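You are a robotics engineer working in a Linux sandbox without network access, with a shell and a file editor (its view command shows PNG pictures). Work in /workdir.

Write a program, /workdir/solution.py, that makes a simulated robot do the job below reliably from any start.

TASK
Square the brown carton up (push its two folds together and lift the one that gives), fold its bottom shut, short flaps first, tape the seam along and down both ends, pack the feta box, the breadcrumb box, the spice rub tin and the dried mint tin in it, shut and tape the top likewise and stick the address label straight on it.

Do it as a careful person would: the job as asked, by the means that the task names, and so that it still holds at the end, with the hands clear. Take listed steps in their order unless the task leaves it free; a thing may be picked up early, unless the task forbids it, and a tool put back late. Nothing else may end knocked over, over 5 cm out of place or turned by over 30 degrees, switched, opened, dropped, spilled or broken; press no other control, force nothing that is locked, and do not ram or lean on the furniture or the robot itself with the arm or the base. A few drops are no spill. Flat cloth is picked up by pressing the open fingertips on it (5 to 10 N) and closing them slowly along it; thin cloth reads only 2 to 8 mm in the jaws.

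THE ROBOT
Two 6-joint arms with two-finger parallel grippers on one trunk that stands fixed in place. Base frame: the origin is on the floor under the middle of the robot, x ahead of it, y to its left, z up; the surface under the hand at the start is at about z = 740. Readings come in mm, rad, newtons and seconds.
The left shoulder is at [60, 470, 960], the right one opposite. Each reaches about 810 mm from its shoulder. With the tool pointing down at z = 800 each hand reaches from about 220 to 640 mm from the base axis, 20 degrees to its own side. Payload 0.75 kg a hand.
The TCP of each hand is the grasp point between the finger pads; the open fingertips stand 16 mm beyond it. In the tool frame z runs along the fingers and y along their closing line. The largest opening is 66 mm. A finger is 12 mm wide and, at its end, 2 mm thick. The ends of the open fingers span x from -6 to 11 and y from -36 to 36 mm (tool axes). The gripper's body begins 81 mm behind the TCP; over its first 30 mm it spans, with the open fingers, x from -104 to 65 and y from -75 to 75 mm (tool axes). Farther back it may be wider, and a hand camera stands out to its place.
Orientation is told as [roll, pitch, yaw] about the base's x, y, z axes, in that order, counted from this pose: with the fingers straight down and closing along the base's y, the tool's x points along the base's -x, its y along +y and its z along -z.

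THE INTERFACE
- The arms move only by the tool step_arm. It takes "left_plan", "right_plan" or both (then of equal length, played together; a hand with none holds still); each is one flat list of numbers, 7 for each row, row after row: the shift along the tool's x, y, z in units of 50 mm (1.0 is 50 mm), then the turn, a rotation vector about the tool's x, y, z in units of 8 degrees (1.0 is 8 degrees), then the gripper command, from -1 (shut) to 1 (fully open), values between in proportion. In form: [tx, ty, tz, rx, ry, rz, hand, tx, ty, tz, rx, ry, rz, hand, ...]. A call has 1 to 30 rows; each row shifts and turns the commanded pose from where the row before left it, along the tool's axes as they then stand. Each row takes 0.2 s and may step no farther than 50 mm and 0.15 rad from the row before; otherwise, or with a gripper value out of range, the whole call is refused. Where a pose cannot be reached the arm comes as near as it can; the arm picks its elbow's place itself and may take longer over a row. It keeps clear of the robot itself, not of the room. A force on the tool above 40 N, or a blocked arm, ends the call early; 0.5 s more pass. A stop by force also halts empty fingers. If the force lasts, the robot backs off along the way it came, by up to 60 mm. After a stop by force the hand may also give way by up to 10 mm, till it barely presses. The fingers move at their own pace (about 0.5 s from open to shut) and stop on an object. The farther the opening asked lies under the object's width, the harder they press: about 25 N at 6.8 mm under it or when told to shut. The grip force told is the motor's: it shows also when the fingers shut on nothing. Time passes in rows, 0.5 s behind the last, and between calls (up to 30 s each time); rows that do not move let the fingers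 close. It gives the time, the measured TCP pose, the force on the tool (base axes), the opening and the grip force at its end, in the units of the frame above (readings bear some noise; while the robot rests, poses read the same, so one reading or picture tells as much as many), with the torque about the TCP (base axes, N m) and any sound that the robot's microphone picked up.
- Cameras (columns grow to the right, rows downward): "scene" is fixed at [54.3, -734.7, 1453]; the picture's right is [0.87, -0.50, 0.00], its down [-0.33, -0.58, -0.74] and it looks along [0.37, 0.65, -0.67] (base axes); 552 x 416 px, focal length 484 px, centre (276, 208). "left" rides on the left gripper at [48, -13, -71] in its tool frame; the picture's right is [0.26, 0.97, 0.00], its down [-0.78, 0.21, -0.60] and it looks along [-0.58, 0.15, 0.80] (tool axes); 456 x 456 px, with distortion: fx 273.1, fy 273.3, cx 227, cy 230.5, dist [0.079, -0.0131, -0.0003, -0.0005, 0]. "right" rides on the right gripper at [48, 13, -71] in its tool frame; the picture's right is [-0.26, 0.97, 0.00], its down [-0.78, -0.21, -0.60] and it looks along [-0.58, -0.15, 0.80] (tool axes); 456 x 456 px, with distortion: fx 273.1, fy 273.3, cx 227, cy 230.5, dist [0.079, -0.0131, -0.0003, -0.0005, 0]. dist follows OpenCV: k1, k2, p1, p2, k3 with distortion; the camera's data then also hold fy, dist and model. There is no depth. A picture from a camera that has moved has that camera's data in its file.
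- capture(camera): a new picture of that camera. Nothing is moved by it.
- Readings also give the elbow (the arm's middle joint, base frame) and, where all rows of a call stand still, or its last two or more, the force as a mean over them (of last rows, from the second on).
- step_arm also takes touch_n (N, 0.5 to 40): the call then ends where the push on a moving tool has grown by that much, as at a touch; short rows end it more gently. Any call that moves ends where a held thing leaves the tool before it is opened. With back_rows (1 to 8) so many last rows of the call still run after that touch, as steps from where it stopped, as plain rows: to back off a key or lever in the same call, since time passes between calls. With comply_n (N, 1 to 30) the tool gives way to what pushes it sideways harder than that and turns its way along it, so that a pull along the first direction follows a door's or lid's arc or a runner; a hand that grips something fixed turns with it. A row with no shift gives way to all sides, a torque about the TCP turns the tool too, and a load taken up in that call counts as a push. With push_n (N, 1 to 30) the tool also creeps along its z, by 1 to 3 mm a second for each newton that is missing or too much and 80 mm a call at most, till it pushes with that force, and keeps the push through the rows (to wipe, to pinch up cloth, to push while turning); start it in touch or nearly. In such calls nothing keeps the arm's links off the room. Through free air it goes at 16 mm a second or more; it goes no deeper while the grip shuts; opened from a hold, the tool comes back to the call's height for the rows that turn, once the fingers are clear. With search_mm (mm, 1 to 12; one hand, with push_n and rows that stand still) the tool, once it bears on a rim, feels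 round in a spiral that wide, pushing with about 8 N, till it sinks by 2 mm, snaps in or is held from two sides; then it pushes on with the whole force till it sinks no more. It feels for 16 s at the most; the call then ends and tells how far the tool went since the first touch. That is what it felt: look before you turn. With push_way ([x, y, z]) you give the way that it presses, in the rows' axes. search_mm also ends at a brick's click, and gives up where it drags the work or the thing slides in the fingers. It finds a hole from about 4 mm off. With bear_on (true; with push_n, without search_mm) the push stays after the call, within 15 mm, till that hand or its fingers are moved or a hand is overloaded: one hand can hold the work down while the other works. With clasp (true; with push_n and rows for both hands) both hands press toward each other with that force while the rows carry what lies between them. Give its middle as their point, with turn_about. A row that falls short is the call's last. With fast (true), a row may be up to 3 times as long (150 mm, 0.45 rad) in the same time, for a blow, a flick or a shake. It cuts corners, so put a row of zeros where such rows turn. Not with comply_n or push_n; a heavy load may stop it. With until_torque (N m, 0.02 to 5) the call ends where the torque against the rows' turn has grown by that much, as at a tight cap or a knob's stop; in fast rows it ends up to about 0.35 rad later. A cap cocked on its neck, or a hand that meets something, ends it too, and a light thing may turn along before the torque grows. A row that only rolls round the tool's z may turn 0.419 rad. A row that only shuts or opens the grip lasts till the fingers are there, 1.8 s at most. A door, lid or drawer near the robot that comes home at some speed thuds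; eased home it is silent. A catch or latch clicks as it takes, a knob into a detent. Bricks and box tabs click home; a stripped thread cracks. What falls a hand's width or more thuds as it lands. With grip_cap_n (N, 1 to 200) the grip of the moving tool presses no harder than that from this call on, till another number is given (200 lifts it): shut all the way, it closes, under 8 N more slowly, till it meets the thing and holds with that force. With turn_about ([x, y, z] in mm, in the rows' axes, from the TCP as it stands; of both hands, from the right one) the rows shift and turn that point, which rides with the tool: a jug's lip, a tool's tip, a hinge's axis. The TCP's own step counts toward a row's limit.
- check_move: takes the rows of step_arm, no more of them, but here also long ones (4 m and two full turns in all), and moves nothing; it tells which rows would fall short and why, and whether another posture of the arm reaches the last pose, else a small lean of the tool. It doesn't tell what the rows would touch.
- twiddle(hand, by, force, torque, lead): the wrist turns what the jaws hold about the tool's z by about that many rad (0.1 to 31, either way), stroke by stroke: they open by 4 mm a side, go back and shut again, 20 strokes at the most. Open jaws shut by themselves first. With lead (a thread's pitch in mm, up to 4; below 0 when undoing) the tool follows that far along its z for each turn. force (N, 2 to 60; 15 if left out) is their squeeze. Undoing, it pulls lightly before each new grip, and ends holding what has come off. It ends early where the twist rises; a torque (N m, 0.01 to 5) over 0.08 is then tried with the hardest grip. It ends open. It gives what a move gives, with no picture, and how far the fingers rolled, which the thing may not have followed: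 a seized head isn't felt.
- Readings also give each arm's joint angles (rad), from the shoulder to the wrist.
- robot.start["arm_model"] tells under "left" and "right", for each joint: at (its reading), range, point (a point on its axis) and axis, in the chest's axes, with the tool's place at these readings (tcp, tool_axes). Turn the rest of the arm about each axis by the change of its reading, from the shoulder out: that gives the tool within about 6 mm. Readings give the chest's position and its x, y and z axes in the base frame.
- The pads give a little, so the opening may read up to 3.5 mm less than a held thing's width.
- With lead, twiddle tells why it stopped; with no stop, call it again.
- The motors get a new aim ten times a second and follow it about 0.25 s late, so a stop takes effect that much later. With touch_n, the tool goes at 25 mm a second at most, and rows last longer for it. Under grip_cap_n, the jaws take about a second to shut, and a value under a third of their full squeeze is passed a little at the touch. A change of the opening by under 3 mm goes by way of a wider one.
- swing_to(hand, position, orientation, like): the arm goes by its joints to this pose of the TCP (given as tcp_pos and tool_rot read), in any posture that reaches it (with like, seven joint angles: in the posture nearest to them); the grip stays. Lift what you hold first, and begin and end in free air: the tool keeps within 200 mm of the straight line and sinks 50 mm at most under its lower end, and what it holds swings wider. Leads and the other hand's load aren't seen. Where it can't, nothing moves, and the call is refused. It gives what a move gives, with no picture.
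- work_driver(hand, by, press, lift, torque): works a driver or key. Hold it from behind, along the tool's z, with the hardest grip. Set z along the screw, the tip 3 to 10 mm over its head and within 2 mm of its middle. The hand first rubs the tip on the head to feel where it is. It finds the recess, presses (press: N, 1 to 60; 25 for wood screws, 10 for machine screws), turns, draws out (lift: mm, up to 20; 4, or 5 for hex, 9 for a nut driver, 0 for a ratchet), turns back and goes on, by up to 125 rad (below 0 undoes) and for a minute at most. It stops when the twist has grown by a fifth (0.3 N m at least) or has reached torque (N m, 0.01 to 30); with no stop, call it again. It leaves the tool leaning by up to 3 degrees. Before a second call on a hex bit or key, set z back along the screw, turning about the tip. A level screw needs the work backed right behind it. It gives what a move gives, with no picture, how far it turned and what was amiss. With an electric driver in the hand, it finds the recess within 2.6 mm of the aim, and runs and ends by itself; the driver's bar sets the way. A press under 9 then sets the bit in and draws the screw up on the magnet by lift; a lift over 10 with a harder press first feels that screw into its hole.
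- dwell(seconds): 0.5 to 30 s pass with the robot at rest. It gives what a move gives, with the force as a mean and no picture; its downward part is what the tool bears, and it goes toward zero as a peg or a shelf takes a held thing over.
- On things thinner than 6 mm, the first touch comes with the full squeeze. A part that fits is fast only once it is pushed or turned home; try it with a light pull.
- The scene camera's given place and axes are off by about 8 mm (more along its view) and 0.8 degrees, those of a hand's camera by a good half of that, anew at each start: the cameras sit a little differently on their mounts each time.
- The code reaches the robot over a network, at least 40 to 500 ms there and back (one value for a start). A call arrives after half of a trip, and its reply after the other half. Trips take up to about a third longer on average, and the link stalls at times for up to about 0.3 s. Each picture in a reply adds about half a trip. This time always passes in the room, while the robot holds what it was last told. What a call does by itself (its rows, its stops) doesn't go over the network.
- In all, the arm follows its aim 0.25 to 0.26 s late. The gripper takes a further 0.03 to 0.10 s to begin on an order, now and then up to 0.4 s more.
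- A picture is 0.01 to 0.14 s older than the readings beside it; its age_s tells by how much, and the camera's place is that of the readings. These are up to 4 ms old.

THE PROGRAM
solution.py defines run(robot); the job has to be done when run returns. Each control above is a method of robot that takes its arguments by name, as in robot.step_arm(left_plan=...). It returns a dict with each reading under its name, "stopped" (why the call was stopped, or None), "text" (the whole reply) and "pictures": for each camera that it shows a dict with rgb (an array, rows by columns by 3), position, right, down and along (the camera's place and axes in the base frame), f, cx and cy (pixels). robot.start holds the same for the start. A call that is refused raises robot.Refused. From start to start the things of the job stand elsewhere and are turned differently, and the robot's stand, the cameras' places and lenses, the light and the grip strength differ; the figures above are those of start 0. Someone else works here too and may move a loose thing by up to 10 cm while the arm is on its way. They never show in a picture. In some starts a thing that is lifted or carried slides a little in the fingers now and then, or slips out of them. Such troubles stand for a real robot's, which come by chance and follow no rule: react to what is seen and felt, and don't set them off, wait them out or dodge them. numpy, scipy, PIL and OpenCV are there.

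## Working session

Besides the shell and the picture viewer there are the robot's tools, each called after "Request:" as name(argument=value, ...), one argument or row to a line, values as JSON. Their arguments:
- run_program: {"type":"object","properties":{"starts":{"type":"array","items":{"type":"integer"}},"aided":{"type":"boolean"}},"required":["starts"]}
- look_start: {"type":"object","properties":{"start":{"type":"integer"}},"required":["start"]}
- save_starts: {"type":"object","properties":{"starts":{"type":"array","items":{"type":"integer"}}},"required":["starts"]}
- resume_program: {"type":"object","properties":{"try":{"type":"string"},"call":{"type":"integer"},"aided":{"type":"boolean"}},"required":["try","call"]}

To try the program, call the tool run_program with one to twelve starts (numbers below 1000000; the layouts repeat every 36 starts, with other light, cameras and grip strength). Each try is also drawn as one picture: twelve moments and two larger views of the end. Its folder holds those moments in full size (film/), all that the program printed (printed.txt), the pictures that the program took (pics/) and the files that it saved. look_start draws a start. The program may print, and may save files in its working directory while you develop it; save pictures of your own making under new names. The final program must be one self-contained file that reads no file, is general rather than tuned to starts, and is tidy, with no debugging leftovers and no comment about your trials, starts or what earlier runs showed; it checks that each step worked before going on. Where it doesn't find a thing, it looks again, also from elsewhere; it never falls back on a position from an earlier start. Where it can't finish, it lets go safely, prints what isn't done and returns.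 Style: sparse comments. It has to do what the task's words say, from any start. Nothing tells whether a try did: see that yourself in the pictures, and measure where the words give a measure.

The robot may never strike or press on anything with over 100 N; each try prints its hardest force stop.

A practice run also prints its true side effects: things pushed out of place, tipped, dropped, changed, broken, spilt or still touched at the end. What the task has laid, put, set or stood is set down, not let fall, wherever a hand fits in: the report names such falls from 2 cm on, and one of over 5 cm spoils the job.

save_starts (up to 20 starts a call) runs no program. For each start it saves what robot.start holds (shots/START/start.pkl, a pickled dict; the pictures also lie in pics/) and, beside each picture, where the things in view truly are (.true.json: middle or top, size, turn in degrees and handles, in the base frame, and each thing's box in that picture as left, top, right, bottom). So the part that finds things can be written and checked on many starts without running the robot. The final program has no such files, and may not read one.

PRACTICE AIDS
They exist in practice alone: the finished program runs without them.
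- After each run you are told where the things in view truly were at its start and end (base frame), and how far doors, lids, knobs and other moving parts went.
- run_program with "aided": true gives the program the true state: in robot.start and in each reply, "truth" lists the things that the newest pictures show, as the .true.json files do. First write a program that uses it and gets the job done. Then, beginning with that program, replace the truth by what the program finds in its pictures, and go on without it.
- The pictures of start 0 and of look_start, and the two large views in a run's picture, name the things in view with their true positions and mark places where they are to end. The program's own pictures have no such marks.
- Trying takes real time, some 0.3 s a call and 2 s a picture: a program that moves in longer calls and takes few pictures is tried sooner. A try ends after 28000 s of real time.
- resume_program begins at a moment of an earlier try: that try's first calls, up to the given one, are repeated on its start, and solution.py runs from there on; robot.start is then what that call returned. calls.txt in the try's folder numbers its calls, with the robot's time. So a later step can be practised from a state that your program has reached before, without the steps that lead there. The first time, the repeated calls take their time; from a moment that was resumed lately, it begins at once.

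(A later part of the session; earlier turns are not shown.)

```bash
cd /workdir; cat src/square.py src/fold.py
```

```text
def room_for(rig, *things):
    """Least clearance of the carton, in any of these places, from everything else."""
    return clearance(np.vstack([box.edges(20) for thing in things for box in thing.boxes()]), rig.obstacles('carton'))


def spare(rig, arm, stops):
    return min(9.0, rig.rate(arm, stops, ('carton', 'table', 'arm'))[0])


def between(first, last, angle=0.0):
    steps = 2 + int(max(math.dist(first.pose[:2], last.pose[:2]) / 25, abs(first.turn - last.turn) / 6))
    return [Sleeve(pose, angle) for pose in np.linspace(first.pose, last.pose, steps)]


def behind_fold(sleeve, hold, gap=0.0, up=2.0, force=0.0, down=0.0):
    """The shut left hand on the table behind the left fold; hold is its lean, heading and roll."""
    R = lean(hold[0], heading(sleeve.turn + hold[1]), hold[2])
    return at(sleeve.at(-198 - gap, 0, up), R, SHUT, sleeve.e * force - EZ * down, MID)


def on_fold(sleeve, tilt, angle, gap=0.0, up=0.0, force=0.0, along=0.0):
    """The open right hand on the right fold, which swings round the foot of its wall."""
    spoke, ahead = (sleeve.axes @ rot(EY, -a) @ EX for a in (angle, angle + 90))
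    R = lean(np.interp(angle, [60, 90, 160], [tilt, 15, 5]), -sleeve.e)
    return at(sleeve.at(36, 0, 3.7 + up) + spoke * (161 + gap), R, grip_for(56), ahead * along - spoke * force)


def squaring_ends(rig):
    """Places with room to bend the carton over, each with the left hand's hold there; the best first."""
    ends = []
    for x, y, turn in ((405, -95, -86), (405, -122, -86), (375, -135, -80), (395, -148, -80), (340, -150, -72), (350, -172, -75), (315, -175, -65), (305, -198, -62)):
        end = Sleeve((*(A([x, y]) + 198 * heading(turn)[:2]), turn), 50)
        ways = {hold: [behind_fold(end, hold, *gap) for gap in ((0, 2), (25, 17), (70, 140))] for hold in itertools.product((44, 50), (5, 20, -10), [-90])}
        score, hold = max(((spare(rig, rig.left, way), hold) for hold, way in ways.items()), key=lambda pair: pair[0])
        ends.append((min(score, room_for(rig, end)), end, hold))
    return sorted(ends, key=lambda entry: -entry[0])


def squaring_plan(rig, sleeve, ends, least=0):
    """How the carton can be squared from where it lies: score, left hold, right tilt, end place and left hold there."""
    angle = max(2, sleeve.angle)
    holds = [(k, h, -90) for k in ((35, 40, 29) if angle < 55 else (46,)) for h in (20, 5, 35, -10)]
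    holds = [(spare(rig, rig.left, [behind_fold(sleeve, hold, 12, 60), behind_fold(sleeve, hold, 11, -1)]), hold) for hold in holds]
    score, hold = max(holds, key=lambda pair: pair[0])
    best = least - 0.1, None
    for limit, end, last in ends:
        limit = min(limit, score)
        if limit > best[0]:
            limit = min(limit, room_for(rig, *between(sleeve, end, max(50, angle))[1:]))
        if limit > best[0]:
            limit = min(limit, spare(rig, rig.left, [behind_fold(sleeve, hold), behind_fold(end, last)]))
        for tilt in (25, 16) if limit > best[0] else ():
            arc = [on_fold(sleeve, tilt, angle, 10, 60), on_fold(sleeve, tilt, angle, 10, -4), on_fold(sleeve, tilt, max(50, angle))]
            arc += [on_fold(end, tilt, a) for a in (50, 90, 136)]
            best = max(best, (min(limit, spare(rig, rig.right, arc)), (hold, tilt, end, last)), key=lambda pair: pair[0])
    return best


def press_way(rig, arm, path, spots):
    """A way for the hand to press on one of the spots of the flat carton while it follows the path; or None."""
    tools = [(k, -65, roll) for k in (35, 40) for roll in (0, -90)] if arm is rig.left else [(0, 20, 0), (20, 20, 0)]
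    for (k, h, roll), spot in itertools.product(tools, spots):
        points, R = [sleeve.at(*spot, 10) for sleeve in path], lean(k, heading(h), roll)
        way = [at(b, R, SHUT, 3 * unit(b - a) - 8 * EZ, UNDER) for a, b in zip(points[:1] + points, points)]
        way = [Stop(way[0].p + EZ * 45, R, SHUT), *way]
        if spare(rig, arm, way) > 6:
            return way


def drag(rig, sleeve, goal, ways):
    for arm, way in ways.items():
        rig.travel(arm, rig.choose(arm, {0: way})[1], SHUT)
    rig.settle(*ways, tolerance=2.0)
    for stops in (lambda way: way[1:2], lambda way: way[2:], lambda way: [Stop(way[-1].p + EZ * 45, way[-1].R)]):
        if len(ways) == 2:
            rig.both(list(zip(stops(ways[rig.left]), stops(ways[rig.right]))), 8)
        else:
            rig.go(rig.right, *stops(ways[rig.right]), speed=8)
    sleeve.place(goal.pose)


def better_place(rig, sleeve, ends):
    """A place where the flat carton can be squared, or one nearer to that, and ways for the hands to drag it there."""
    def effort(first, last):
        return math.dist(first.pose[:2], last.pose[:2]) + 2 * abs(first.turn - last.turn)

    def ways_to(goal, spots):
        path, ways = between(sleeve, goal), {}
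        for arm in spots if room_for(rig, *path) > least else ():
            ways[arm] = press_way(rig, arm, path, spots[arm])
            if not ways[arm]:
                return None
        return ways and (goal, ways)

    turns = [sleeve.turn] + [sleeve.turn + wrap(turn - sleeve.turn) for turn in range(-100, -51, 12)]
    goals = [Sleeve((x, y, turn)) for x in range(370, 471, 20) for y in range(-390, -189, 20) for turn in turns]
    goals = (g for g in sorted(goals, key=lambda g: effort(sleeve, g))
             if g.at(-198, 0, 0)[0] > 290 and room_for(rig, g) > 12 and squaring_plan(rig, g, ends, 7)[1])
    goals, least = list(itertools.islice(goals, 24)), min(6.0, room_for(rig, sleeve) - 2)
    two = {rig.left: [(x, y) for x in (-160, -100) for y in (-70, 0, 70, -105, 105)], rig.right: [(140, 40), (140, -40), (60, -60)]}
    moves = [(goal, two) for goal in goals]
    steps = []
    for way, length in itertools.product(range(0, 360, 15), (20, 40, 65, 90)):
        ahead, goal = heading(way - sleeve.turn)[:2], Sleeve(sleeve.pose + heading(way) * length)
        steps += [(goal, two), (goal, {rig.right: [ahead / np.abs(ahead / (170, 108)).max()]})]
    for turn in (-24, -16, -8, 8, 16, 24):
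        goal = Sleeve((*(sleeve.at(-130, 0, 0) + 130 * heading(sleeve.turn + turn))[:2], sleeve.turn + turn))
        steps.append((goal, {rig.right: [(170, 0)]}))
    if goals:
        moves += sorted(steps, key=lambda step: min(effort(step[0], goal) for goal in goals))
    return next(filter(None, (ways_to(*move) for move in moves if move[0].pose[0] > 330)), None)


def open_sleeve(rig, sleeve, plan, offset):
    """Pushes the folds together, lifts the right one and bends the walls over, so that they stay square."""
    left, right = rig.left, rig.right
    (hold, tilt, end, last), first = plan, max(2, sleeve.angle)
    for arm, way in ((left, [behind_fold(sleeve, hold, 12, 60), behind_fold(sleeve, hold), behind_fold(end, last)]),
                     (right, [on_fold(sleeve, tilt, first, 10, 60), *[on_fold(end, tilt, a) for a in (50, 90, 136)]])):
        rig.travel(arm, rig.choose(arm, {0: way})[1], way[0].grip)
    confirm(rig, Sleeve(sleeve.pose, sleeve.angle), right, 25)
    rig.both([(behind_fold(sleeve, hold, 11, 12), on_fold(sleeve, tilt, first, 10, 6))], 15)
    rig.settle(left, right, tolerance=1.5)
    rig.both([(behind_fold(sleeve, hold, 10, -2, 0, 5), on_fold(sleeve, tilt, first, 10, -11 if first < 10 else 3))], 4)
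    low, high = (np.clip((arm.pose[0] + arm.pose[1] @ tip)[2] - TABLE, -5, 5) for arm, tip in ((left, MID + EY * 2), (right, UNDER)))
    high = (high if first < 10 else 0) + offset - 0.3

    def pair(where, hold, angle, force=None):
        force = force or np.interp(angle, [10, 25, 35, 50, 70, 85], [14, 10, 7, 4, 5, 9])
        stop = on_fold(where, tilt, angle, 0, high, force, 2.3)
        return behind_fold(where, hold, 0, low + 2, -stop.push @ where.e), stop

    rig.go(right, on_fold(sleeve, tilt, first, 7, high), speed=3)
    rig.settle(right, tolerance=0.7)
    rig.both([(behind_fold(sleeve, hold, 0, low - 1, force, 2.5), on_fold(sleeve, tilt, first, 0, high, force))
              for force in (5, np.interp(first, [10, 35], [14, 7]))], 4)
    rig.both([pair(sleeve, hold, first + a) for a in (2, 4, 6)], 4)
    half = max(50, first + 6)
    for angles in np.split(np.linspace(first + 8, half, 11), [4]):
        rig.both([pair(sleeve, hold, a) for a in angles], 12)
        if np.linalg.norm(right.miss) > 12:
            raise Failed('the fold did not give')
    slide = between(sleeve, end)
    rig.both([pair(where, mix, half) for where, mix in zip(slide, np.linspace(hold, last, len(slide)))], 12)
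    sleeve.place(end.pose)
    rig.both([pair(end, last, a) for a in np.linspace(half, 85, 10)], 12)
    rig.both([pair(end, last, 88, 20)], 4)
    rig.go(left, behind_fold(end, last, 14, low + 2), speed=2)
    sleeve.angle = 90.0
    rig.world['carton'] = sleeve.boxes()
    rig.go(left, behind_fold(end, last, 25, 17), behind_fold(end, last, 70, 140))
    rig.travel(left, PARKED)
    rig.go(right, *[on_fold(end, tilt, a, 0, high, np.interp(a, [85, 100, 120, 160], [20, 16, 9, 5]), 2.3) for a in range(91, 137, 3)], speed=10)
    rig.call('dwell', seconds=7)
    rig.go(right, *[on_fold(end, tilt, a, np.interp(a, [92, 120], [1.5, 0]), high, np.interp(a, [112, 120], [0, 3])) for a in range(132, 91, -4)], speed=8)
    withdraw(rig, right, end.e * 60 + EZ * 30)


def square_up(rig, sleeve):
    offsets = iter((0, -1.5, 1.5, -3, 3, 0, -1, 1))
    for _ in range(12):
        ends = squaring_ends(rig)
        score, plan = squaring_plan(rig, sleeve, ends)
        move = better_place(rig, sleeve, ends) if score < 5 and sleeve.angle < 10 else None
        with recovering(rig):
            if move:
                drag(rig, sleeve, *move)
            elif plan:
                open_sleeve(rig, sleeve, plan, next(offsets, 0))
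        inspect(rig, sleeve)
        if sleeve.angle > 80:
            return
    raise Failed('the carton does not square up')
def flap_point(angle, radius, off):
    """Inward and upward from the crease to a point outside a flap that is folded in by the angle; and the way to push."""
    s, c = math.sin(math.radians(angle)), math.cos(math.radians(angle))
    return radius * s - off * c, radius * c + off * s, (c, -s)


def fold_short_flaps(rig, box):
    """Leaves the left hand pinning the left flap, and the carton with it."""
    left, right = rig.left, rig.right

    def fold(side, R, angle, off=4.0, force=0.0):
        inward, up, _ = flap_point(angle, np.interp(angle, [0, 100], [55, 38]), off)
        return at(box.at(side * (115 - inward), 28 + 4 * side, up), R, SHUT, -EZ * force, UNDER)

    tools = {}
    for arm, side, options in ((left, -1, [(k, h, 0) for k in (58, 64) for h in (0, 10, -10, 20, -20, -30)]),
                               (right, 1, [(k, h, 30) for k in (44, 38) for h in (156, 168, 144)])):
        poses = {(k, h, r): lean(k, heading(box.turn + h), r) for k, h, r in options}
        pick, q = rig.choose(arm, {o: [fold(side, R, 0, 35), fold(side, R, 50), fold(side, R, 110)] for o, R in poses.items()})
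        tools[side] = poses[pick]
        rig.travel(arm, q, SHUT)
    rig.both([tuple(fold(s, tools[s], 0, 16) for s in (-1, 1))], 15)
    rig.settle(left, right, tolerance=2.0)
    rig.both([tuple(fold(s, tools[s], a) for s in (-1, 1)) for a in range(0, 101, 10)], 10)
    rig.go(left, fold(-1, tools[-1], 110, force=15), speed=4)
    rig.go(right, *[fold(1, tools[1], a, 7) for a in (85, 70, 55)], fold(1, tools[1], 55, 30), speed=12)


def crease_short_flap(rig, box, side):
    """Holds the flap far down for a while, so that it stays flat."""
    right = rig.right

    def press(roll, angle, off=6.0, force=0.0):
        inward, up, (a, b) = flap_point(angle, np.interp(angle, [100, 155], [40, 31]), off)
        R = lean(np.interp(angle, [100, 155], [24, 13]), -side * box.e, roll)
        return at(box.at(side * (115 - inward), 0, up), R, SHUT, (EZ * b - side * box.e * a) * force, MID)

    ways = {roll: [press(roll, 55, 25), press(roll, 100), press(roll, 155)] for roll in (45, -45, 135, -135)}
    roll, q = rig.choose(right, ways, ('carton', 'table'), enough=7)
    rig.travel(right, q, SHUT, but=['carton'])
    rig.settle(right, tolerance=2.0)
    rig.go(right, *[press(roll, a, force=5) for a in range(55, 156, 10)], speed=10)
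    rig.call('dwell', seconds=7)
    rig.go(right, *[press(roll, a, 8) for a in range(145, 70, -10)], speed=8)
    rig.go(right, right.here()._replace(p=right.target[0] + EZ * 70))


def unpin(rig, box):
    p, R = rig.left.target
    rig.go(rig.left, Stop(p + EZ * 14, R), Stop(p + EZ * 45 - box.e * 10, R), Stop(p + EZ * 60 - box.e * 80, R), speed=12)


def back_left_wall(rig, box):
    left = rig.left
    ways = {(k, h, roll): [at(box.at(-118.5 - gap, 0, -22), lean(k, heading(box.turn + h), roll), SHUT, tip=MID)
                           for gap in (45, 12, 1)] for k in (90, 82, 74, 66, 58) for h in (0, -15, 15, -30) for roll in (0, 180)}
    pick, q = rig.choose(left, ways)
    rig.travel(left, q, SHUT, but=['carton'])
    rig.go(left, ways[pick][1])
    rig.settle(left, tolerance=2.0)
    rig.go(left, ways[pick][2], speed=6)


def long_flap_stop(box, side, R, angle, off=0.0, force=None):
    outside = np.interp(angle, [-60, 0, 90], [10, 5, 3.5]) + off
    inward, up, (a, b) = flap_point(angle, np.interp(angle, [-60, 0, 90], [80, 68, 58]), outside)
    force = np.interp(angle, [-50, 0, 25, 90], [1, 2, 5, 5]) if force is None else force
    return at(box.at(-50 - 4 * side, side * (80 - inward), up + 4.3), R, SHUT, (EZ * b - side * box.n * a) * force, A([6, 0, 15.5]))


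def reach_long_flap(rig, box, side, start):
    """Takes a hand to the outside of its flap; returns the tool's axes."""
    arm = rig.left if side > 0 else rig.right
    options = [(k, h) for k in (56, 62, 68) for h in (-14, -4, -24, -34, 4)] if side > 0 else [(48, 163), (42, 150)]
    ways = {}
    for k, h in options:
        R = lean(k, heading(box.turn + h))
        ready = long_flap_stop(box, side, R, start, 22, 0)
        ways[k, h] = [ready._replace(p=ready.p + EZ * 45), ready] + [long_flap_stop(box, side, R, a) for a in (start, 45, 90)]
    pick, q = rig.choose(arm, ways, ('carton', 'flaps', 'table', 'arm'))
    rig.travel(arm, q, SHUT, but=['carton'])
    rig.go(arm, ways[pick][1])
    rig.settle(arm, tolerance=2.0)
    return ways[pick][1].R


def fold_long_flaps(rig, box):
    """Both at once, so that the carton stays where it is."""
    rig.world['flaps'] = box.long_flaps() + box.block(LID)
    try:
        front, back = [reach_long_flap(rig, box, side, start) for side, start in zip((-1, 1), box.long)]
    finally:
        del rig.world['flaps']

    def pair(angles, *args):
        return long_flap_stop(box, 1, back, angles[1], *args), long_flap_stop(box, -1, front, angles[0], *args)

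    rig.both([pair(np.maximum(box.long, a)) for a in np.linspace(min(box.long), 30, 7)], 10)
    if max(abs(arm.miss @ box.n) for arm in (rig.left, rig.right)) > 18:
        rig.both([pair(box.long, 22, 0)], 10)
        raise Failed('the long flaps are stuck')
    rig.both([pair(np.maximum(box.long, a)) for a in np.linspace(38, 90, 7)], 10)
    rig.call('dwell', seconds=5)
    rig.both([pair((a, a), 5, 0) for a in range(88, 40, -9)], 9)
    rig.both([tuple(Stop(arm.target[0] + EZ * 40 + box.e * s, arm.target[1]) for arm, s in ((rig.left, -20), (rig.right, 90)))])
    box.long = [52.0] * 2


def flatten_short_flaps(rig, box):
    rig.world['carton'], rig.world['flaps'] = box.block(85), box.long_flaps()
    try:
        fold_short_flaps(rig, box)
        crease_short_flap(rig, box, 1)
        unpin(rig, box)
        back_left_wall(rig, box)
        crease_short_flap(rig, box, -1)
        withdraw(rig, rig.left, -box.e * 30)
    finally:
        del rig.world['flaps']
    box.short = [90.0] * 2


def fold_flaps(rig, box):
    for _ in range(4):
        if max(box.long) < 15:
            with recovering(rig):
                flatten_short_flaps(rig, box)
            inspect(rig, box)
        if min(box.short) > 75:
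            with recovering(rig):
                fold_long_flaps(rig, box)
            inspect(rig, box)
            if min(box.long) > 30:
                return
    raise Failed(f'the {box.side} flaps do not fold')


def spread_long_flaps(rig, box):
    """Bends both long flaps outward, to let a hand in."""
    def stop(side, R, angle, off=0.0, force=0.0):
        inward, up, (a, b) = flap_point(angle, np.interp(angle, [-85, 0], [58, 64]), -4 - off)
        return at(box.at(-40 - 4 * side, side * (80 - inward), up + 4.3), R, SHUT, (side * box.n * a - EZ * b) * force, MID)

    rig.world['carton'] = box.walls()
    tools = {}
    for arm, side, options in ((rig.left, 1, [(k, h) for k in (46, 52, 58, 40) for h in (0, 10, -10, 20, -20)]),
                               (rig.right, -1, [(k, h) for k in (20, 30, 10) for h in (180, 160, 135, 90)])):
        ways = {}
        for k, h in options:
            R = lean(k, heading(box.turn + h))
            ready = stop(side, R, 0, 18)
            ways[k, h] = [ready._replace(p=ready.p + EZ * 50), ready] + [stop(side, R, a) for a in (0, -45, -90)]
        pick, q = rig.choose(arm, ways, ('arm',))
        tools[side] = ways[pick][1].R
        rig.travel(arm, q, SHUT)

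    def pair(*args):
        return tuple(stop(side, tools[side], *args) for side in (1, -1))

    rig.both([pair(0, 18)], 15)
    rig.settle(rig.left, rig.right, tolerance=2.0)
    rig.both([pair(a, 0, 4) for a in range(0, -91, -18)], 10)
    rig.call('dwell', seconds=6)
    rig.both([pair(a, 6) for a in (-75, -60, -45)], 9)
    rig.both([tuple(Stop(arm.target[0] + EZ * 70, arm.target[1]) for arm in (rig.left, rig.right))])
    box.long = [SPREAD] * 2


def open_wide(rig, box):
    for _ in range(3):
        with recovering(rig):
            spread_long_flaps(rig, box)
        inspect(rig, box)
        if max(box.long) < -35:
            return
    raise Failed('the long flaps do not stay out of the way')
```

```bash
cd /workdir; cat src/things.py
```

```text
class Thing:
    """Something on the table. Its pose is x, y and the heading of its length; e and n are its level axes."""
    sure, period, height, half = 0.5, 360, 30.0, 50.0

    def __init__(self, name, pose):
        self.name, self.moved = name, 0.0
        self.place(pose)

    def place(self, pose):
        self.pose = A(pose, float)
        self.centre, self.turn = A([pose[0], pose[1], TABLE]), float(pose[2])
        self.e, self.n, self.axes = heading(self.turn), heading(self.turn + 90), rot(EZ, self.turn)

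    def at(self, x, y, z):
        return self.centre + self.axes @ A([x, y, z])

    def solids(self, *spans):
        return [box.moved(self.at(0, 0, 0), self.axes) for box in spans]

    def sight(self, views, reach):
        """Takes the pose from the views if they show the thing within reach."""
        pose, score = self.find(views, reach)
        if score > self.sure:
            turn = wrap(pose[2] - self.turn, self.period)
            self.moved = math.dist(pose[:2], self.pose[:2]) + abs(math.radians(turn)) * self.half
            self.place([pose[0], pose[1], self.turn + turn])
        return score > self.sure


class Sleeve(Thing):
    """The carton before it stands up. x runs from the left fold to the right one, from its middle when flat."""
    sure, half = 0.17, 150.0

    def __init__(self, pose, angle=0.0):
        super().__init__('carton', pose)
        self.angle = angle

    @property
    def height(self):
        return 10 + 160 * math.sin(math.radians(self.angle))

    def boxes(self):
        shift = 160 * math.cos(math.radians(self.angle))
        return self.solids(span((min(-198, shift - 198), max(40, shift + 38)), (-131, 131), (0, self.height)))

    def find(self, views, reach):
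        if reach > 200:
            return fit_edges(views, sleeve_lines(self.angle), self.pose, (150, reach, 180))
        return fit_edges(views, sleeve_lines(self.angle), self.pose, (reach, reach, 8 + reach / 9))

    def gauge(self, views):
        """Finds how far the walls stand up, and where; returns how well that fits."""
        fits = {a: Sleeve(self.pose, a).find(views, 240 if len(views) > 3 and not a else 150) for a in (0, 18, 40, 65, 90)}
        rough = max(fits, key=lambda a: fits[a][1])
        fits = {a: Sleeve(fits[rough][0], a).find(views, 36) for a in range(rough - 12, rough + 13, 6) if 0 <= a <= 96}
        angle = max(fits, key=lambda a: fits[a][1])
        angle = 90 if angle > 80 and 90 in fits else angle
        if fits[angle][1] > self.sure:
            self.angle = angle
            self.place(fits[angle][0])
        return fits[angle][1]


RIM = {'bottom': 177.5, 'top': 100.5}
LID = 8.0
SPREAD = -52.0


class Carton(Thing):
    """x runs along the seam to the right, y across it, z up from the creases of the upper short flaps."""
    sure, period, half = 0.19, 180, 120.0

    def __init__(self, pose, side, short=0.0, long=0.0):
        super().__init__('carton', pose)
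        self.side, self.height, self.short, self.long = side, RIM[side], [short] * 2, [long] * 2

    def at(self, x, y, z):
        return super().at(x, y, z + self.height)

    def block(self, above):
        return self.solids(span((-119, 119), (-84, 84), (-self.height, above)))

    def walls(self):
        walls = self.solids(*[span((-118, 118), (80 * k, 84 * k), (-self.height, 4)) for k in (-1, 1)],
                            *[span((115 * k, 119 * k), (-80, 80), (-self.height, 0)) for k in (-1, 1)])
        flap = span((-2, 2), (-80, 80), (0, 81))
        return walls + [flap.moved(self.at(117 * k, 0, 0), self.axes @ rot(EY, -k * a)) for k, a in zip((-1, 1), self.short)]

    def long_flaps(self):
        flap = span((-117, 117), (-2, 2), (0, 81))
        return [flap.moved(self.at(0, 82 * k, 4), self.axes @ rot(EX, k * a)) for k, a in zip((-1, 1), self.long)]

    def boxes(self):
        return self.walls() + self.long_flaps()

    def find(self, views, reach):
        return fit_edges(views, carton_lines(TABLE + self.height, self.short, self.long), self.pose, (reach, reach, 8 + reach / 9))

    def flap_angle(self, views, long, sign):
        """90 if the flap doesn't stand out."""
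        angles = np.arange(-90 if long else -30, 61, 3)
        scores = [edge_score(views, flap_lines(TABLE + self.height, long, sign, a), self.pose[None], 3)[0] for a in angles]
        return float(angles[np.argmax(scores)]) if max(scores) > 0.23 else 90.0

    def gauge(self, views):
        """Finds how the flaps stand, and the carton; returns how well that fits."""
        pose, score = self.find(views, 120)
        for short, long in ((0, 0), (0, SPREAD), (90, 0), (90, SPREAD), (90, 52), (90, 90)) if score < 0.24 else ():
            pose, score = max((pose, score), Carton(self.pose, self.side, short, long).find(views, 120), key=lambda fit: fit[1])
        if score > self.sure:
            self.place(pose)
            self.short, self.long = ([self.flap_angle(views, long, sign) for sign in (-1, 1)] for long in (False, True))
        return score


class Item(Thing):
    """One of the goods; floor is the level that it stands on."""

    def __init__(self, name, colour, size):
        super().__init__(name, (400, 130, 0))
        self.colour, self.size, self.round, self.floor = colour, A(size, float), size[0] == size[1], BOARD
        self.period, self.half = 180, 0.0 if self.round else size[0] / 2

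    @property
    def foot(self):
        return self.centre + EZ * (self.floor - TABLE)

    def boxes(self):
        return [Box(self.foot + EZ * self.size[2] / 2, self.axes, self.size)]

    def find(self, views, reach):
        a, b, height = self.size
        shape = [prism((-a / 2, a / 2), (-b / 2, b / 2), (self.floor, self.floor + height), self.round)]
        turns = [self.turn] if self.round else [self.turn, self.turn + 60, self.turn - 60]
        guesses = [(x, y, turn) for x, y in patches(views, self.colour, self.floor + 0.7 * height, self.pose, reach) for turn in turns]
        return fit_colour(views, self.colour, shape, guesses, 0 if self.round else 12)

    def headings(self):
        return [self.turn + k for k in (range(0, 360, 30) if self.round else (0, 180))]

    def hold(self, foot, toward, grip, height=0.0, force=0.0):
        """The hand's stop for the item at foot; grip is its lean and how far ahead of the middle it holds."""
        return Stop(foot + EZ * (self.size[2] - 2 + height) + heading(toward) * grip[1], lean(grip[0], heading(toward)), None, -EZ * force)

    def way(self, foot, toward, grip, height=90):
        return [self.hold(foot, toward, grip, z)._replace(grip=1.0) for z in (height, 0)]


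BOARD = 748.0
GOODS = [('feta box', 'blue', (85, 52, 36)), ('breadcrumb box', 'yellow', (90, 50, 40)),
         ('spice rub tin', 'red', (54, 54, 38)), ('dried mint tin', 'green', (50, 50, 42))]
ROLLER = A([141.0, -47.5, 0.0])
GUN_HOLD = A([-42.0, -16.5, -7.0])
GUN_GRIP = tool_axes([math.sin(math.radians(40)), 0, -math.cos(math.radians(40))], y=-EY)
GUN_PLAY = 0.002
GUN_SHAPE = [span((-18, 89), (-43, 63), (-29, 29)), span((-153, -18), (-28, -5), (-17, 17)), span((89, 153), (-60, -5), (-29, 29))]
GUN_RED = [prism((-153, -24), (-26.7, -6.3), (751, 787)), prism((-2, 73), (-27.5, 47.5), (795, 796), True)]


class Gun(Thing):
    """x runs from the handle to the roller, z through the roll; hold and grip are the hand's pose on it."""
    sure, half = 0.62, 100.0

    def __init__(self, pose=(450, -540, 0)):
        super().__init__('tape gun', pose)
        self.hold, self.grip, self.home = GUN_HOLD, GUN_GRIP, None

    def at(self, x, y, z):
        return super().at(x, y, z + 29)

    def boxes(self):
        return self.solids(*GUN_SHAPE)

    def find(self, views, reach):
        hubs = patches(views, 'red', 797, self.pose, reach + 40)
        guesses = [(*(hub - rot(EZ, turn)[:2, :2] @ (35.5, 10)), turn) for hub in hubs for turn in range(-180, 180, 20)]
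        return fit_colour(views, 'red', GUN_RED, [self.pose] + guesses, 6)

    def over(self, height, force=0.0):
        return Stop(self.at(*self.hold) + EZ * height, self.axes @ self.grip, None, -EZ * force)

    def skewed(self, angle):
        """The gun turned about the place where it is held."""
        gun = Gun((*(self.at(*self.hold) - rot(EZ, self.turn + angle) @ self.hold)[:2], self.turn + angle))
        gun.hold, gun.grip = self.hold, self.grip
        return gun

    def correct(self, shift, droop):
        """Takes in that the roller lies so far along z, and that the nose has sunk by the angle."""
        back = rot(EY, -droop)
        self.hold, self.grip = ROLLER + back @ (self.hold - ROLLER - EZ * shift), back @ self.grip

    def load(self, arm):
        arm.load, arm.tip = (0.45, (A([10, 0, 0]) - self.hold) @ self.grip), (ROLLER - self.hold) @ self.grip
        arm.held = (np.vstack([box.edges(25) for box in GUN_SHAPE]) - self.hold) @ self.grip

    def on(self, box, x, z, tilt, along=0.0, up=0.0):
        """The roller at x, z over the lid, the handle tilted ahead, pushing along the run and up."""
        ahead, g = -box.e, math.radians(tilt)
        down, side = -EZ * math.cos(g) - ahead * math.sin(g), np.cross(EZ, ahead)
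        axes, push = np.column_stack([down, np.cross(side, down), side]), ahead * along + EZ * up
        twist = GUN_PLAY * np.cross(ROLLER - self.hold, push @ axes)[2]
        return Stop(box.at(x, 0, LID + z) + axes @ (self.hold - ROLLER), axes @ rot(EZ, twist) @ self.grip, None, push)

    def run(self, box, *points):
        return [self.on(box, *point) for point in points]


class Label(Thing):
    """It lies on its feeder, with the end that points to the robot standing out."""
    period = 180

    def __init__(self, pose=(590, 80, 0), height=75.0):
        super().__init__('address label', pose)
        self.height = height

    def boxes(self):
        return self.solids(span((-33, 85), (-60, 60), (0, 75)))

    def find(self, views, reach):
        level = TABLE + self.height
        guesses = [(x, y, self.turn + k) for x, y in patches(views, 'white', level, self.pose, reach) for k in (0, 60, -60)]
        return fit_colour(views, 'white', [prism((-57, 57), (-38, 38), (level,))], guesses)


def leaflet_boxes(views):
    """The leaflet that leans behind the work, if it shows."""
    strip = [[A([(x, k * (210 + more), TABLE + 1.39 * max(x, 0)) for x in (-more, 70) for k in (-1, 1)]) for more in (0, 16)]]
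    pose, score = fit_colour(views, 'white', strip, [(x, y, 0) for x in (630, 680, 730) for y in (-150, -270, -390)], 6)
    sheet = span((0, 10), (-215, 215), (0, 330))
    return [sheet.moved(A([*pose[:2], TABLE]), rot(EZ, pose[2]) @ rot(EY, 36))] if score > 0.3 else []


def lookouts(rig, thing):
    """Takes the free hands to one place after another from which they see the thing."""
    near, far = sorted(rig.arms.values(), key=lambda arm: math.dist(shoulder(arm.hand), thing.centre))
    looks = [(near, 0, 0, 0), (far, 0, 0, 0), (near, 50, 0, 0), (near, -50, 0, 0),
             (near, 0, 0, 150), (near, 0, 0, -150), (near, 0, 120, 0), (far, 25, -100, 0)]
    for arm, swing, x, y in looks:
        target = thing.centre + A([x, y, thing.height])
        toward = bearing(target - shoulder(arm.hand)) + swing
        options = [(k, toward + h, 0) for k in (12, 20, 4, 27, 34, 41, 48, -4) for h in (0, 20, -20)]
        if arm.load is None:
            with contextlib.suppress(NoRoom):
                point_camera(rig, arm, target, min(440, 260 + 1.4 * thing.half), options)
                yield arm


def locate(rig, thing, views=(), reach=120.0):
    """Finds the thing in the views, or else in more of them from elsewhere."""
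    views, more = list(views), lookouts(rig, thing)
    while not (views and thing.sight(views, reach)):
        arm = next(more, None)
        if arm is None:
            raise Failed(f'the {thing.name} is not in sight')
        views.append(rig.look(arm))
        reach += 25 * (len(views) > 2)
    rig.world[thing.name] = thing.boxes()


def inspect(rig, *states):
    """Looks at the carton from two sides at least; returns the one of these states that it is in, and the views."""
    rig.world['carton'] = states[0].boxes()
    views, more = [], lookouts(rig, states[0])
    for arms in itertools.chain([set(itertools.islice(more, 2))], ([arm] for arm in more)):
        views += [rig.look(arm) for arm in rig.arms.values() if arm in arms]
        scores = [state.gauge(views) for state in states]
        best = states[np.argmax(scores)]
        if len(views) > 1 and max(scores) > best.sure and best.sight(views, 12):
            rig.world['carton'] = best.boxes()
            return best, views
    raise Failed('the carton is not in sight')


def confirm(rig, thing, arm, slack):
    """A last look before the hand closes in."""
    if thing.sight([rig.look(arm)], 130):
        rig.world[thing.name] = thing.boxes()
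        if thing.moved > slack:
            raise Failed(f'the {thing.name} has been moved')
    elif thing.name not in rig.hidden:
        back_off(rig)
        locate(rig, thing)
        if thing.moved < 15:
            rig.hidden.add(thing.name)
        raise Failed(f'the {thing.name} did not show from close by')


def survey(rig):
    """Finds the carton, the goods, the tape gun and the label."""
    views = calibrate(rig)
    sleeve, goods, gun, label = Sleeve((440, -250, -90)), [Item(*data) for data in GOODS], Gun(), Label()
    for target, toward in (((640, -300), 15), ((440, -300), 25), ((440, -560), -10)):
        options = [(k, toward + h, 0) for k in (0, 10, 20) for h in (0, 20, -20)]
        point_camera(rig, rig.right, A([*target, TABLE]), 370, options, 0.335)
        views.append(rig.look(rig.right))
    rig.world['leaflet'] = leaflet_boxes(views)
    for thing, reach in [(item, 280) for item in goods] + [(label, 220), (gun, 260), (sleeve, 240)]:
        locate(rig, thing, views, reach)
    middle = np.mean([item.centre for item in goods], 0)
    rig.world['board'] = [span((-112, 112), (-112, 112), (0, 8)).moved(middle, goods[0].axes)]
    return sleeve, goods, gun, label
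```

```bash
cd /workdir; cat src/pack.py src/label.py src/dev.py harness.py
```

```text
EDGE = 238.0


def floor_at(rig, point):
    return BOARD if clearance(A([[point[0], point[1], TABLE + 4]]), rig.world['board']) < -3 else TABLE


def pick_up(rig, arm, item, toward, grip):
    rig.travel(arm, rig.choose(arm, {0: item.way(item.foot, toward, grip)}, (item.name, 'table'))[1], 1.0)
    toward -= item.turn
    for height, slack in ((36, 30), (0, 12)):
        confirm(rig, item, arm, slack)
        item.floor = floor_at(rig, item.centre)
        rig.go(arm, item.hold(item.foot, item.turn + toward, grip, height), speed=18 if height else 10)
        if height:
            rig.settle(arm)
    rig.fingers(arm, 0)
    if abs(arm.opening - item.size[1] + 1) > 5:
        rig.fingers(arm, 66)
        raise Failed(f'the {item.name} is not in the hand')
    p, R = arm.target
    arm.load, arm.held = (0.12, A([0, 0, 15.0])), (item.boxes()[0].edges() - p) @ R
    del rig.world[item.name]
    rig.go(arm, item.hold(item.foot, item.turn + toward, grip, 70), speed=18)


def set_down(rig, arm, item, foot, toward, grip, approach=(EZ * 70, EZ * 14)):
    """Lowers the item by the offsets in approach to its place, and lets go."""
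    stops = [item.hold(foot + offset, toward, grip) for offset in approach]
    rig.travel(arm, rig.choose(arm, {0: stops}, ('table', 'carton'))[1], speed=30)
    rig.look(arm)
    for stop in stops[1:]:
        rig.go(arm, stop, speed=18)
        rig.settle(arm, tolerance=1.6)
    rig.go(arm, item.hold(foot, toward, grip, -1, 4), speed=5)
    if arm.miss[2] > 12:
        rig.go(arm, stops[1], speed=12)
        raise Failed(f'the {item.name} does not go down')
    arm.unload()
    rig.go(arm, item.hold(foot, toward, grip)._replace(grip=1.0), rest=2)
    item.place((foot[0], foot[1], toward))
    item.floor = foot[2]
    rig.world[item.name] = item.boxes()
    rig.go(arm, item.hold(foot, toward, grip, 25), stops[0], speed=15)


def reaches(rig, arm, item, foot, toward, grip, height=90):
    return rig.rate(arm, item.way(foot, toward, grip, height), (item.name, 'table', 'arm'))[0]


def free_spots(rig, item):
    """Places between the arms where the item would stand free and level, with its heading there."""
    spots = []
    for x, y, h in itertools.product((275, 300, 330, 360, 400), range(-120, 91, 15), (60,) if item.round else (45, 90, 0, 135)):
        foot = A([x, y, floor_at(rig, (x, y))])
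        points = Box(foot + EZ * 20, rot(EZ, h), item.size + [12, 12, 0]).edges()
        level = {floor_at(rig, p) for p in points[points[:, 2] < foot[2] + 10]}
        free = clearance(points, rig.obstacles(item.name, 'board'))
        if len(level) == 1 and free > 4 and points[:, 0].min() > EDGE:
            spots.append((abs(y - 10) + x - 4 * min(free, 25), h, foot))
    return [spot[1:] for spot in sorted(spots, key=lambda spot: spot[0])]


def next_move(rig, item, foot, toward):
    """Hand, heading, grip and (for the left hand) the spot at which the right one can take over; or None."""
    left, right = rig.left, rig.right
    options = [(k, 0) for k in (0, 8, 13, 18)] if item.round else [(k, d) for d in (0, 12, 20, 26) for k in (0, 8, 15)]
    rated = [(reaches(rig, right, item, foot, toward, grip, 60), grip) for grip in options]
    grips = [grip for score, grip in sorted(rated, key=lambda pair: -min(pair[0], 11)) if score > max(rated)[0] - 4 or score > 8]
    for grip, h in itertools.product(grips[:4], item.headings()):
        if reaches(rig, right, item, item.foot, h, grip) > 8:
            return right, h, grip, None
    takes = []
    for k in (0, 15, -15, 30, -30):
        takes += [(k, h) for h in item.headings() if reaches(rig, left, item, item.foot, h, (k, 0)) > 8][:1]
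    for h, spot in free_spots(rig, item):
        ends = [h + turn for turn in (range(0, 360, 45) if item.round else (0, 180))]
        if any(reaches(rig, right, item, spot, end, grips[0]) > 10 for end in ends):
            for (k, h), end in itertools.product(takes, ends):
                if reaches(rig, left, item, spot, end, (k, 0), 70) > 9:
                    return left, h, (k, 0), (spot, end)


def place_for(box, item, packed):
    """Foot and heading in the carton: the boxes are stacked at its front, the tins at its back."""
    height = sum(other.size[2] for other in packed if other.round == item.round)
    return box.at(0, 49 if item.round else -32, 4 + height - box.height), box.turn + 90


def put_in(rig, box, item, foot, toward):
    rim, inward = box.at(0, 0, 0)[2] - foot[2], box.n * (-1 if item.round else 1)
    over = [EZ * (rim + 85) + inward * 14, EZ * (rim + 14) + inward * 14, EZ * (rim - 6) + inward * 12, EZ * (rim - 10)]
    set_down(rig, rig.right, item, foot, toward, item.grip, over + [EZ * 12] * int(rim > 30))
    locate(rig, item, [rig.look(rig.right)], 60)
    return math.dist(item.foot, foot) < 20


def pack(rig, box, item, packed):
    left, right = rig.left, rig.right
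    for _ in range(9):
        place = place_for(box, item, packed)
        with recovering(rig):
            if left.load:
                set_down(rig, left, item, item.foot, item.turn, item.grip)
            if not right.load:
                move = next_move(rig, item, *place)
                if not move:
                    raise NoRoom(f'the {item.name} is out of reach')
                arm, toward, item.grip, spot = move
                rig.travel(left if arm is right else right, PARKED)
                pick_up(rig, arm, item, toward, item.grip)
                if spot:
                    set_down(rig, left, item, *spot, item.grip)
                    continue
            if put_in(rig, box, item, *place):
                return
        if not left.load and not right.load:
            item.floor = floor_at(rig, item.centre)
            locate(rig, item, reach=200)
        inspect(rig, box)
    raise Failed(f'the {item.name} is not in the carton')


def pack_all(rig, box, goods):
    """In the given order, unless one has to make room for another."""
    packed = []
    while len(packed) < len(goods):
        rest = [item for item in goods if item not in packed]
        item = next((item for item in rest if next_move(rig, item, *place_for(box, item, packed))), rest[0])
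        pack(rig, box, item, packed)
        packed.append(item)
    for item in goods:
        del rig.world[item.name]
    inspect(rig, box)
def take_label(rig, label):
    """Pinches the end that stands out of the feeder and peels the label off; returns how the hand holds it."""
    left = rig.left

    def stop(along, up, opening, option=None):
        skew, k, roll = option or pick
        return at(label.at(along - 57, 0, label.height + up), lean(k, heading(label.turn + skew), roll), grip_for(opening), tip=MID)

    ways = {option: [stop(*point, option) for point in ((-30, 25, 32), (-15, -2, 32), (16, -2, 32), (10, 110, 0))]
            for option in itertools.product((0, -8, -16, -24), (72, 64), (90, -90))}
    pick, q = rig.choose(left, ways, (label.name, 'arm'), enough=8)
    rig.travel(left, q, grip_for(32))
    rig.look(left)
    rig.go(left, stop(-15, -2, 32), speed=15)
    rig.settle(left)
    rig.look(left)
    rig.go(left, stop(16, -2, 32), speed=8)
    rig.settle(left)
    rig.fingers(left, 0)
    rig.go(left, *[stop(along, up, 0) for along, up in ((14, 15), (10, 45), (10, 80), (0, 120))], speed=6)
    rig.look(left)
    return pick


def lay_label(rig, box, skew, roll):
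    """The far end goes down first; the right hand holds the label while the left lets go, then wipes it flat."""
    left, right = rig.left, rig.right

    def lower(k, x, z, opening=0):
        return at(box.at(x, 0, LID + z), lean(k, heading(box.turn + skew), roll), grip_for(opening), tip=MID)

    def press(x, z, opening, force=0):
        return at(box.at(x, 0, LID + z), lean(18, -box.e), grip_for(opening), -EZ * force, UNDER)

    k, q = rig.choose(left, {k: [lower(k, -24, 110), lower(k, -41, 5), lower(k, -90, 25)] for k in (72, 66)})
    rig.travel(left, q, speed=24)
    rig.go(left, lower(k, -24, 70), speed=12)
    rig.settle(left, tolerance=1.5)
    rig.look(left)
    rig.go(left, *[lower(k, 57 - math.sqrt(97 ** 2 - z * z), z) for z in (52, 40, 28, 16, 6)], speed=5)
    rig.settle(left, tolerance=1.5)
    rig.look(left)
    rig.travel(right, rig.choose(right, {0: [press(40, 40, 40), press(40, 0, 40), press(-48, 0, 40)]})[1], grip_for(40))
    rig.settle(right, tolerance=2.0)
    rig.look(right)
    rig.go(right, press(10, 20, 40), press(10, 0, 40, 8), press(48, 0, 40, 8), press(48, 12, 40), press(0, 12, 40), press(0, 0, 40, 8), speed=8)
    rig.look(right)
    rig.go(left, lower(k, -41, 8, 10), rest=2)
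    rig.go(left, lower(k, -75, 10, 10), lower(k, -130, 45, 10), speed=6)
    rig.look(right)
    rig.travel(left, PARKED, but=['carton'])
    rig.go(right, press(-52, 0, 40, 8), press(-52, 15, 40), press(0, 15, 0), press(0, 0, 0, 8), press(-52, 0, 0, 8), press(-52, 15, 0),
           press(0, 15, 0), press(0, 0, 0, 8), press(50, 0, 0, 8), press(50, 60, 0), speed=10)


def stick_label(rig, box, label):
    rig.travel(rig.right, PARKED)
    locate(rig, label)
    skew, _, roll = take_label(rig, label)
    lay_label(rig, box, skew, roll)
    stuck = Label(box.pose, box.height + LID)
    stuck.boxes = list
    views = inspect(rig, box)[1]
    if not stuck.sight(views, 60) or abs(stuck.turn - box.turn) > 8:
        raise Failed('the label is not straight on the carton')
import pickle, time, os, sys, traceback
np.set_printoptions(suppress=True, linewidth=170, precision=2)
def note(*a):
    with open('notes.txt', 'a') as f: print(*a, file=f)
_print = print
def print(*a, file=None):
    if file: return _print(*a, file=file)
    _print(*a); note(*a)
def dump(o):
    if isinstance(o, Box): return ('BOX', o.centre, o.axes, o.half*2)
    if isinstance(o, Thing): return ('THING', type(o).__name__, {k: x for k, x in o.__dict__.items()})
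    if isinstance(o, list): return [dump(x) for x in o]
    if isinstance(o, dict): return {k: dump(x) for k, x in o.items()}
    return o
def undump(o):
    if isinstance(o, tuple) and o and isinstance(o[0], str) and o[0] == 'BOX': return Box(*o[1:])
    if isinstance(o, tuple) and o and isinstance(o[0], str) and o[0] == 'THING':
        C = globals()[o[1]]; t = C.__new__(C); t.__dict__.update(o[2]); return t
    if isinstance(o, list): return [undump(x) for x in o]
    if isinstance(o, dict): return {k: undump(x) for k, x in o.items()}
    return o
class DevRig(Rig):
    checks = False
    def __init__(s, robot):
        Rig.__init__(s, robot); s.n = 0; s.log = []; s.views = []; s.truth = {}; s.note(robot.start)
    def note(s, o):
        for t in o.get('truth') or []: s.truth[t['name']] = t
    def call(s, name, **kw):
        s.n += 1
        err = None
        try: o = Rig.call(s, name, **kw)
        except Stopped as e: o, err = s.reply, e
        s.note(o)
        f = sys._getframe(1); st = []
        while f and len(st) < 7: st.append(f.f_code.co_name); f = f.f_back
        who = [x for x in st if x not in ('play', 'go', 'both', 'settle', 'look', 'travel', 'fingers', 'swing_to', '<listcomp>', '<genexpr>', 'point_camera', 'lookouts', 'wrapper')][:1]
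        s.log.append((s.n, name, kw, {k: v for k, v in o.items() if k != 'pictures'}, {h: dict(a.__dict__) for h, a in s.arms.items()}, who))
        if err: print(s.n, 'STOP', who)
        if o.get('heard') and set(str(o['heard']).replace(',', ' ').split()) - {'rip'}: print(s.n, 'SOUND', who, o['heard'])
        if err: raise err
        return o
    def look(s, arm):
        v = Rig.look(s, arm); s.keep(v, arm.hand); return v
    def keep(s, v, cam):
        v.n = s.n; s.views.append(dict(n=s.n, cam=cam, who=s.log[-1][5], view={k: x for k, x in v.__dict__.items() if k != 'arm'}, truth=s.log[-1][3].get('truth'), arms={h: dict(a.__dict__) for h, a in s.arms.items()}))
    def scene(s):
        v = View(s.call('capture', camera='scene')['pictures']['scene']); s.keep(v, 'scene'); return v
    def mark(s, job, k):
        pickle.dump(dict(n=s.n, step=k, truth=s.truth, world=dump(s.world), job=dump({a: b for a, b in job.__dict__.items() if a != 'rig'}), **{h: a.__dict__ for h, a in s.arms.items()}), open(f'ck_{k}.pkl', 'wb'))
    def restore(s, job, path):
        st = pickle.load(open(path, 'rb')); s.n = st['n']; s.truth = {**st['truth'], **s.truth}; s.world = undump(st['world']); job.__dict__.update(undump(st['job']))
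        for h in SIDE: s.arms[h].__dict__.update(st[h])
        return st['step']
    def save(s):
        pickle.dump(dict(log=s.log, views=s.views), open('log.pkl', 'wb'))
def true_pose(rig, thing):
    T = rig.truth; t = T.get({'carton': 'brown carton', 'tape gun': 'red tape gun'}.get(thing.name, thing.name))
    if isinstance(thing, Carton):
        T = {t['name'][13:]: t for t in rig.log[-1][3].get('truth') or [] if 'brown carton' in t['name']}
        for (a, b), w in itertools.product((('left', 'right'), ('front', 'back')), ('bottom', 'top')):
            if f'{a} {w} flap' in T and f'{b} {w} flap' in T:
                p, q = A(T[f'{a} {w} flap']['pivot']), A(T[f'{b} {w} flap']['pivot']); return A([*(p+q)[:2]/2, bearing(q-p)-(a == 'front')*90])
        return None
    if not t: return None
    if isinstance(thing, Sleeve): return A([*(A(t['centre'])+79*heading(t['yaw']))[:2], t['yaw']])
    return A([*t['centre'][:2], t['yaw']+90*(t['size'][0] < t['size'][1])])
def spy(rig):
    def back(rig, old=back_off):
        note(rig.n, 'back_off'); rig.scene(); old(rig)
    globals()['back_off'] = back
    for C in (Sleeve, Carton, Item, Gun, Label):
        def wrapper(self, views, reach, find=C.find):
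            r = find(self, views, reach); self.score = r[1]; return r
        C.find = wrapper
    def sight(self, views, reach, old=Thing.sight):
        ok = old(self, views, reach); t = true_pose(rig, self); e = None if t is None else self.pose-t
        extra = [self.angle] if isinstance(self, Sleeve) else [self.short, self.long] if isinstance(self, Carton) else []
        if isinstance(self, (Sleeve, Carton)): extra += [round(x['now']) for n, x in sorted(rig.truth.items()) if 'now' in x and (getattr(self, 'side', 'right wall')) in n]
        note(rig.n, 'see' if ok else 'MISS', self.name, len(views), f'{self.score:.2f}', self.pose.round(), f'mv={self.moved:.0f}', '' if e is None else f'err={e[0]:.0f},{e[1]:.0f},{wrap(e[2], self.period) * bool(self.half):.1f}', *extra)
        return ok
    Thing.sight = sight
def run(robot):
    rig = DevRig(robot); job = Job(rig); spy(rig); first = 0; t0 = time.time()
    if globals().get('RESUME'): first = rig.restore(job, RESUME)
    try:
        for k, (name, step) in enumerate(job.steps()):
            if first <= k < globals().get('LAST', 99):
                globals().get('STEP', {}).get(k, lambda job: step())(job); rig.scene(); rig.mark(job, k+1); print(f"D{k}@{rig.n}/{rig.reply['time_s']:.0f}s"); rig.save()
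    except Failed as e: print(rig.n, 'FAILED', e, [f.name for f in traceback.extract_tb(e.__traceback__)][2:])
    except Exception: traceback.print_exc(file=sys.stdout, limit=-4); rig.save(); return
    try:
        if not globals().get('STAY'): job.clear_hands()
    finally: rig.save()
"""Kinematic run over layouts: harness.py FIRST LAST layouts... [-v]"""
exec(open('/workdir/lib.py').read())
import io, warnings, contextlib as cl; warnings.simplefilter("ignore")
LAY=pickle.load(open('/workdir/lay0.pkl','rb')); verbose='-v' in sys.argv
start=pickle.load(open('/workdir/shots/0/start.pkl','rb'))
def stack():
    f=sys._getframe(1); S={}
    while f: S.setdefault(f.f_code.co_name,f); f=f.f_back
    return S
class Fake:
    Refused=type('Refused',(Exception,),{}); start=start; rows=0; held={}
    def reply(s):
        o=dict(start); o['stopped']=None; S=stack(); o['heard']='rip' if 'draw_tape' not in S or rig.heard else 'snap'; o['time_s']=s.rows*.2
        for h,a in rig.arms.items():
            q=a.goal-a.offset; o[h+'_joint angles']=np.insert(q,2,0).tolist(); p,R=chain(h,q)[:2]
            if 'fingers' in S and S['fingers'].f_locals['arm'] is a: s.held[h]=21 if 'take_gun' in S else S['pick_up'].f_locals['item'].size[1]-1 if 'pick_up' in S else 0
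            if a.grip>-.99: s.held[h]=0
            o[h+'_tcp_pos']=p.tolist(); o[h+'_tool_rot']=Rot.from_matrix(R@DOWN).as_euler('xyz').tolist(); o[h+'_opening']=max(33*(a.grip+1),s.held.get(h,0))
        return o
    def step_arm(s,**k): s.rows+=max(len(v)//7 for n,v in k.items() if n.endswith('plan'))+4; return s.reply()
    def swing_to(s,**k): s.rows+=6; return s.reply()
    def dwell(s,seconds): s.rows+=5*seconds; return s.reply()
SKIP=('play','go','both','settle','travel','fingers','point_camera','lookouts','choose','<listcomp>','withdraw','stack','who','check','inspect','locate','__exit__')
def who(): return [n for n in stack() if n not in SKIP][0]
class HRig(Rig):
    def look(s,arm): s.robot.rows+=3; s.pics+=1; return 1
    def choose(s,arm,options,but=('carton','table','arm'),enough=12.):
        o,q=Rig.choose(s,arm,options,but,enough); sc=s.rate(arm,options[o],but)[0]
        if verbose: print('   pick',who(),arm.hand,round(sc),o,np.degrees(q).round())
        if sc<float(os.environ.get("SC",5)): s.notes.append(f'{who()}:{arm.hand[0]}={sc:.0f}')
        return o,q
    def play(s,plans,rest=0):
        n=max(map(len,plans.values())); worst={}; w=who(); S=stack()
        skip={'carton'}|{f.f_locals[k].name for f in S.values() for k in ('item','gun','label') if f.f_code.co_name in ('pick_up','set_down','take_gun','reach_gun','lay_gun_down','take_label') and k in f.f_locals}|{'flaps'}
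        for i in sorted({*range(0,n,3),n-1}):
            B={}
            for a in s.arms.values():
                q,g=plans[a][min(i,len(plans[a])-1)][:2] if a in plans else (a.goal,a.grip); B[a.hand]=arm_shape(a,q,g)
                if a not in plans: continue
                P=B[a.hand][1][:-len(a.held)] if 0 else B[a.hand][1]
                D={k:clearance(P,b) for k,b in s.world.items() if k not in skip and not (a.load and w in ('set_down','pick_up'))}; D['lim']=a.ease(q)+2*('travel' in S)*9; D['deck']=clearance(arm_shape(a,q,1.)[1],[DECK])
                for k,d in D.items(): worst[a.hand[0]+':'+k[:6]]=min(worst.get(a.hand[0]+':'+k[:6],1e3),round(d))
            worst['hands']=min(worst.get('hands',1e3),round(clearance(B['left'][1],B['right'][0])))
        for k,d in worst.items():
            if d<(1 if 'lim' in k else 4): s.bad[w+':'+k]=min(s.bad.get(w+':'+k,99),d)
        return Rig.play(s,plans,rest)
def calibrate(rig):
    rig.swing_to(rig.left,PARKED); rig.swing_to(rig.right,np.radians(SURVEY['right'][-1])); rig.robot.rows+=200; return []
def find(self,views,reach): return (L.pop(self.name) if self.name in L else self.pose),1.
for C in (Sleeve,Carton,Item,Gun,Label): C.find=find
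Sleeve.gauge=Carton.gauge=lambda s,v:1.
gun_error=lambda *a:(0,0); tape_cover=lambda *a:1.
def leaflet_boxes(views):
    p=L.get('leaflet',(L['foot'],-280,0)); return [span((0,10),(-215,215),(0,330)).moved(A([*p[:2],TABLE]),rot(EZ,p[2])@rot(EY,36))]
_drag,_os=drag,open_sleeve
def drag(rig,sleeve,goal,ways): rig.notes.append(f'drag{len(ways)}{(goal.pose-sleeve.pose).round().astype(int)}'); _drag(rig,sleeve,goal,ways)
def open_sleeve(rig,sleeve,plan,offset): rig.notes.append(f'{plan[0][:2]}/{plan[1]}>{plan[2].at(-198,0,0)[:2].round().astype(int)}{plan[3][:2]}'.replace(', ',',')); _os(rig,sleeve,plan,offset)
_lg=lay_gun_down
def lay_gun_down(rig,gun,pose): _lg(rig,gun,pose)
if os.path.exists('/workdir/harness_extra.py'): exec(open('/workdir/harness_extra.py').read())
args=[int(a) for a in sys.argv[1:] if a!='-v']
for s in args[2:]:
    L=dict(LAY[s]); robot=Fake(); rig=HRig(robot); rig.notes=[]; rig.bad={}; rig.pics=0; job=Job(rig); t0=time.time(); out=io.StringIO()
    try:
        with cl.redirect_stdout(sys.stdout if verbose else out):
            for k,(name,step) in enumerate(job.steps()):
                if k<args[1]: step()
                if k<args[0]: rig.notes,rig.bad=[],{}
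            if args[1]>9: job.clear_hands()
        res='ok'
    except Failed as e: res=f'FAILED {e}'
    except Exception: traceback.print_exc(limit=-3); res='EXC'
    print(s,res,f't={robot.rows*.2:.0f} p={rig.pics} cpu={time.time()-t0:.0f}',*rig.notes,*[f'{k}={d}' for k,d in rig.bad.items()],*set(out.getvalue().splitlines()),flush=True)
```

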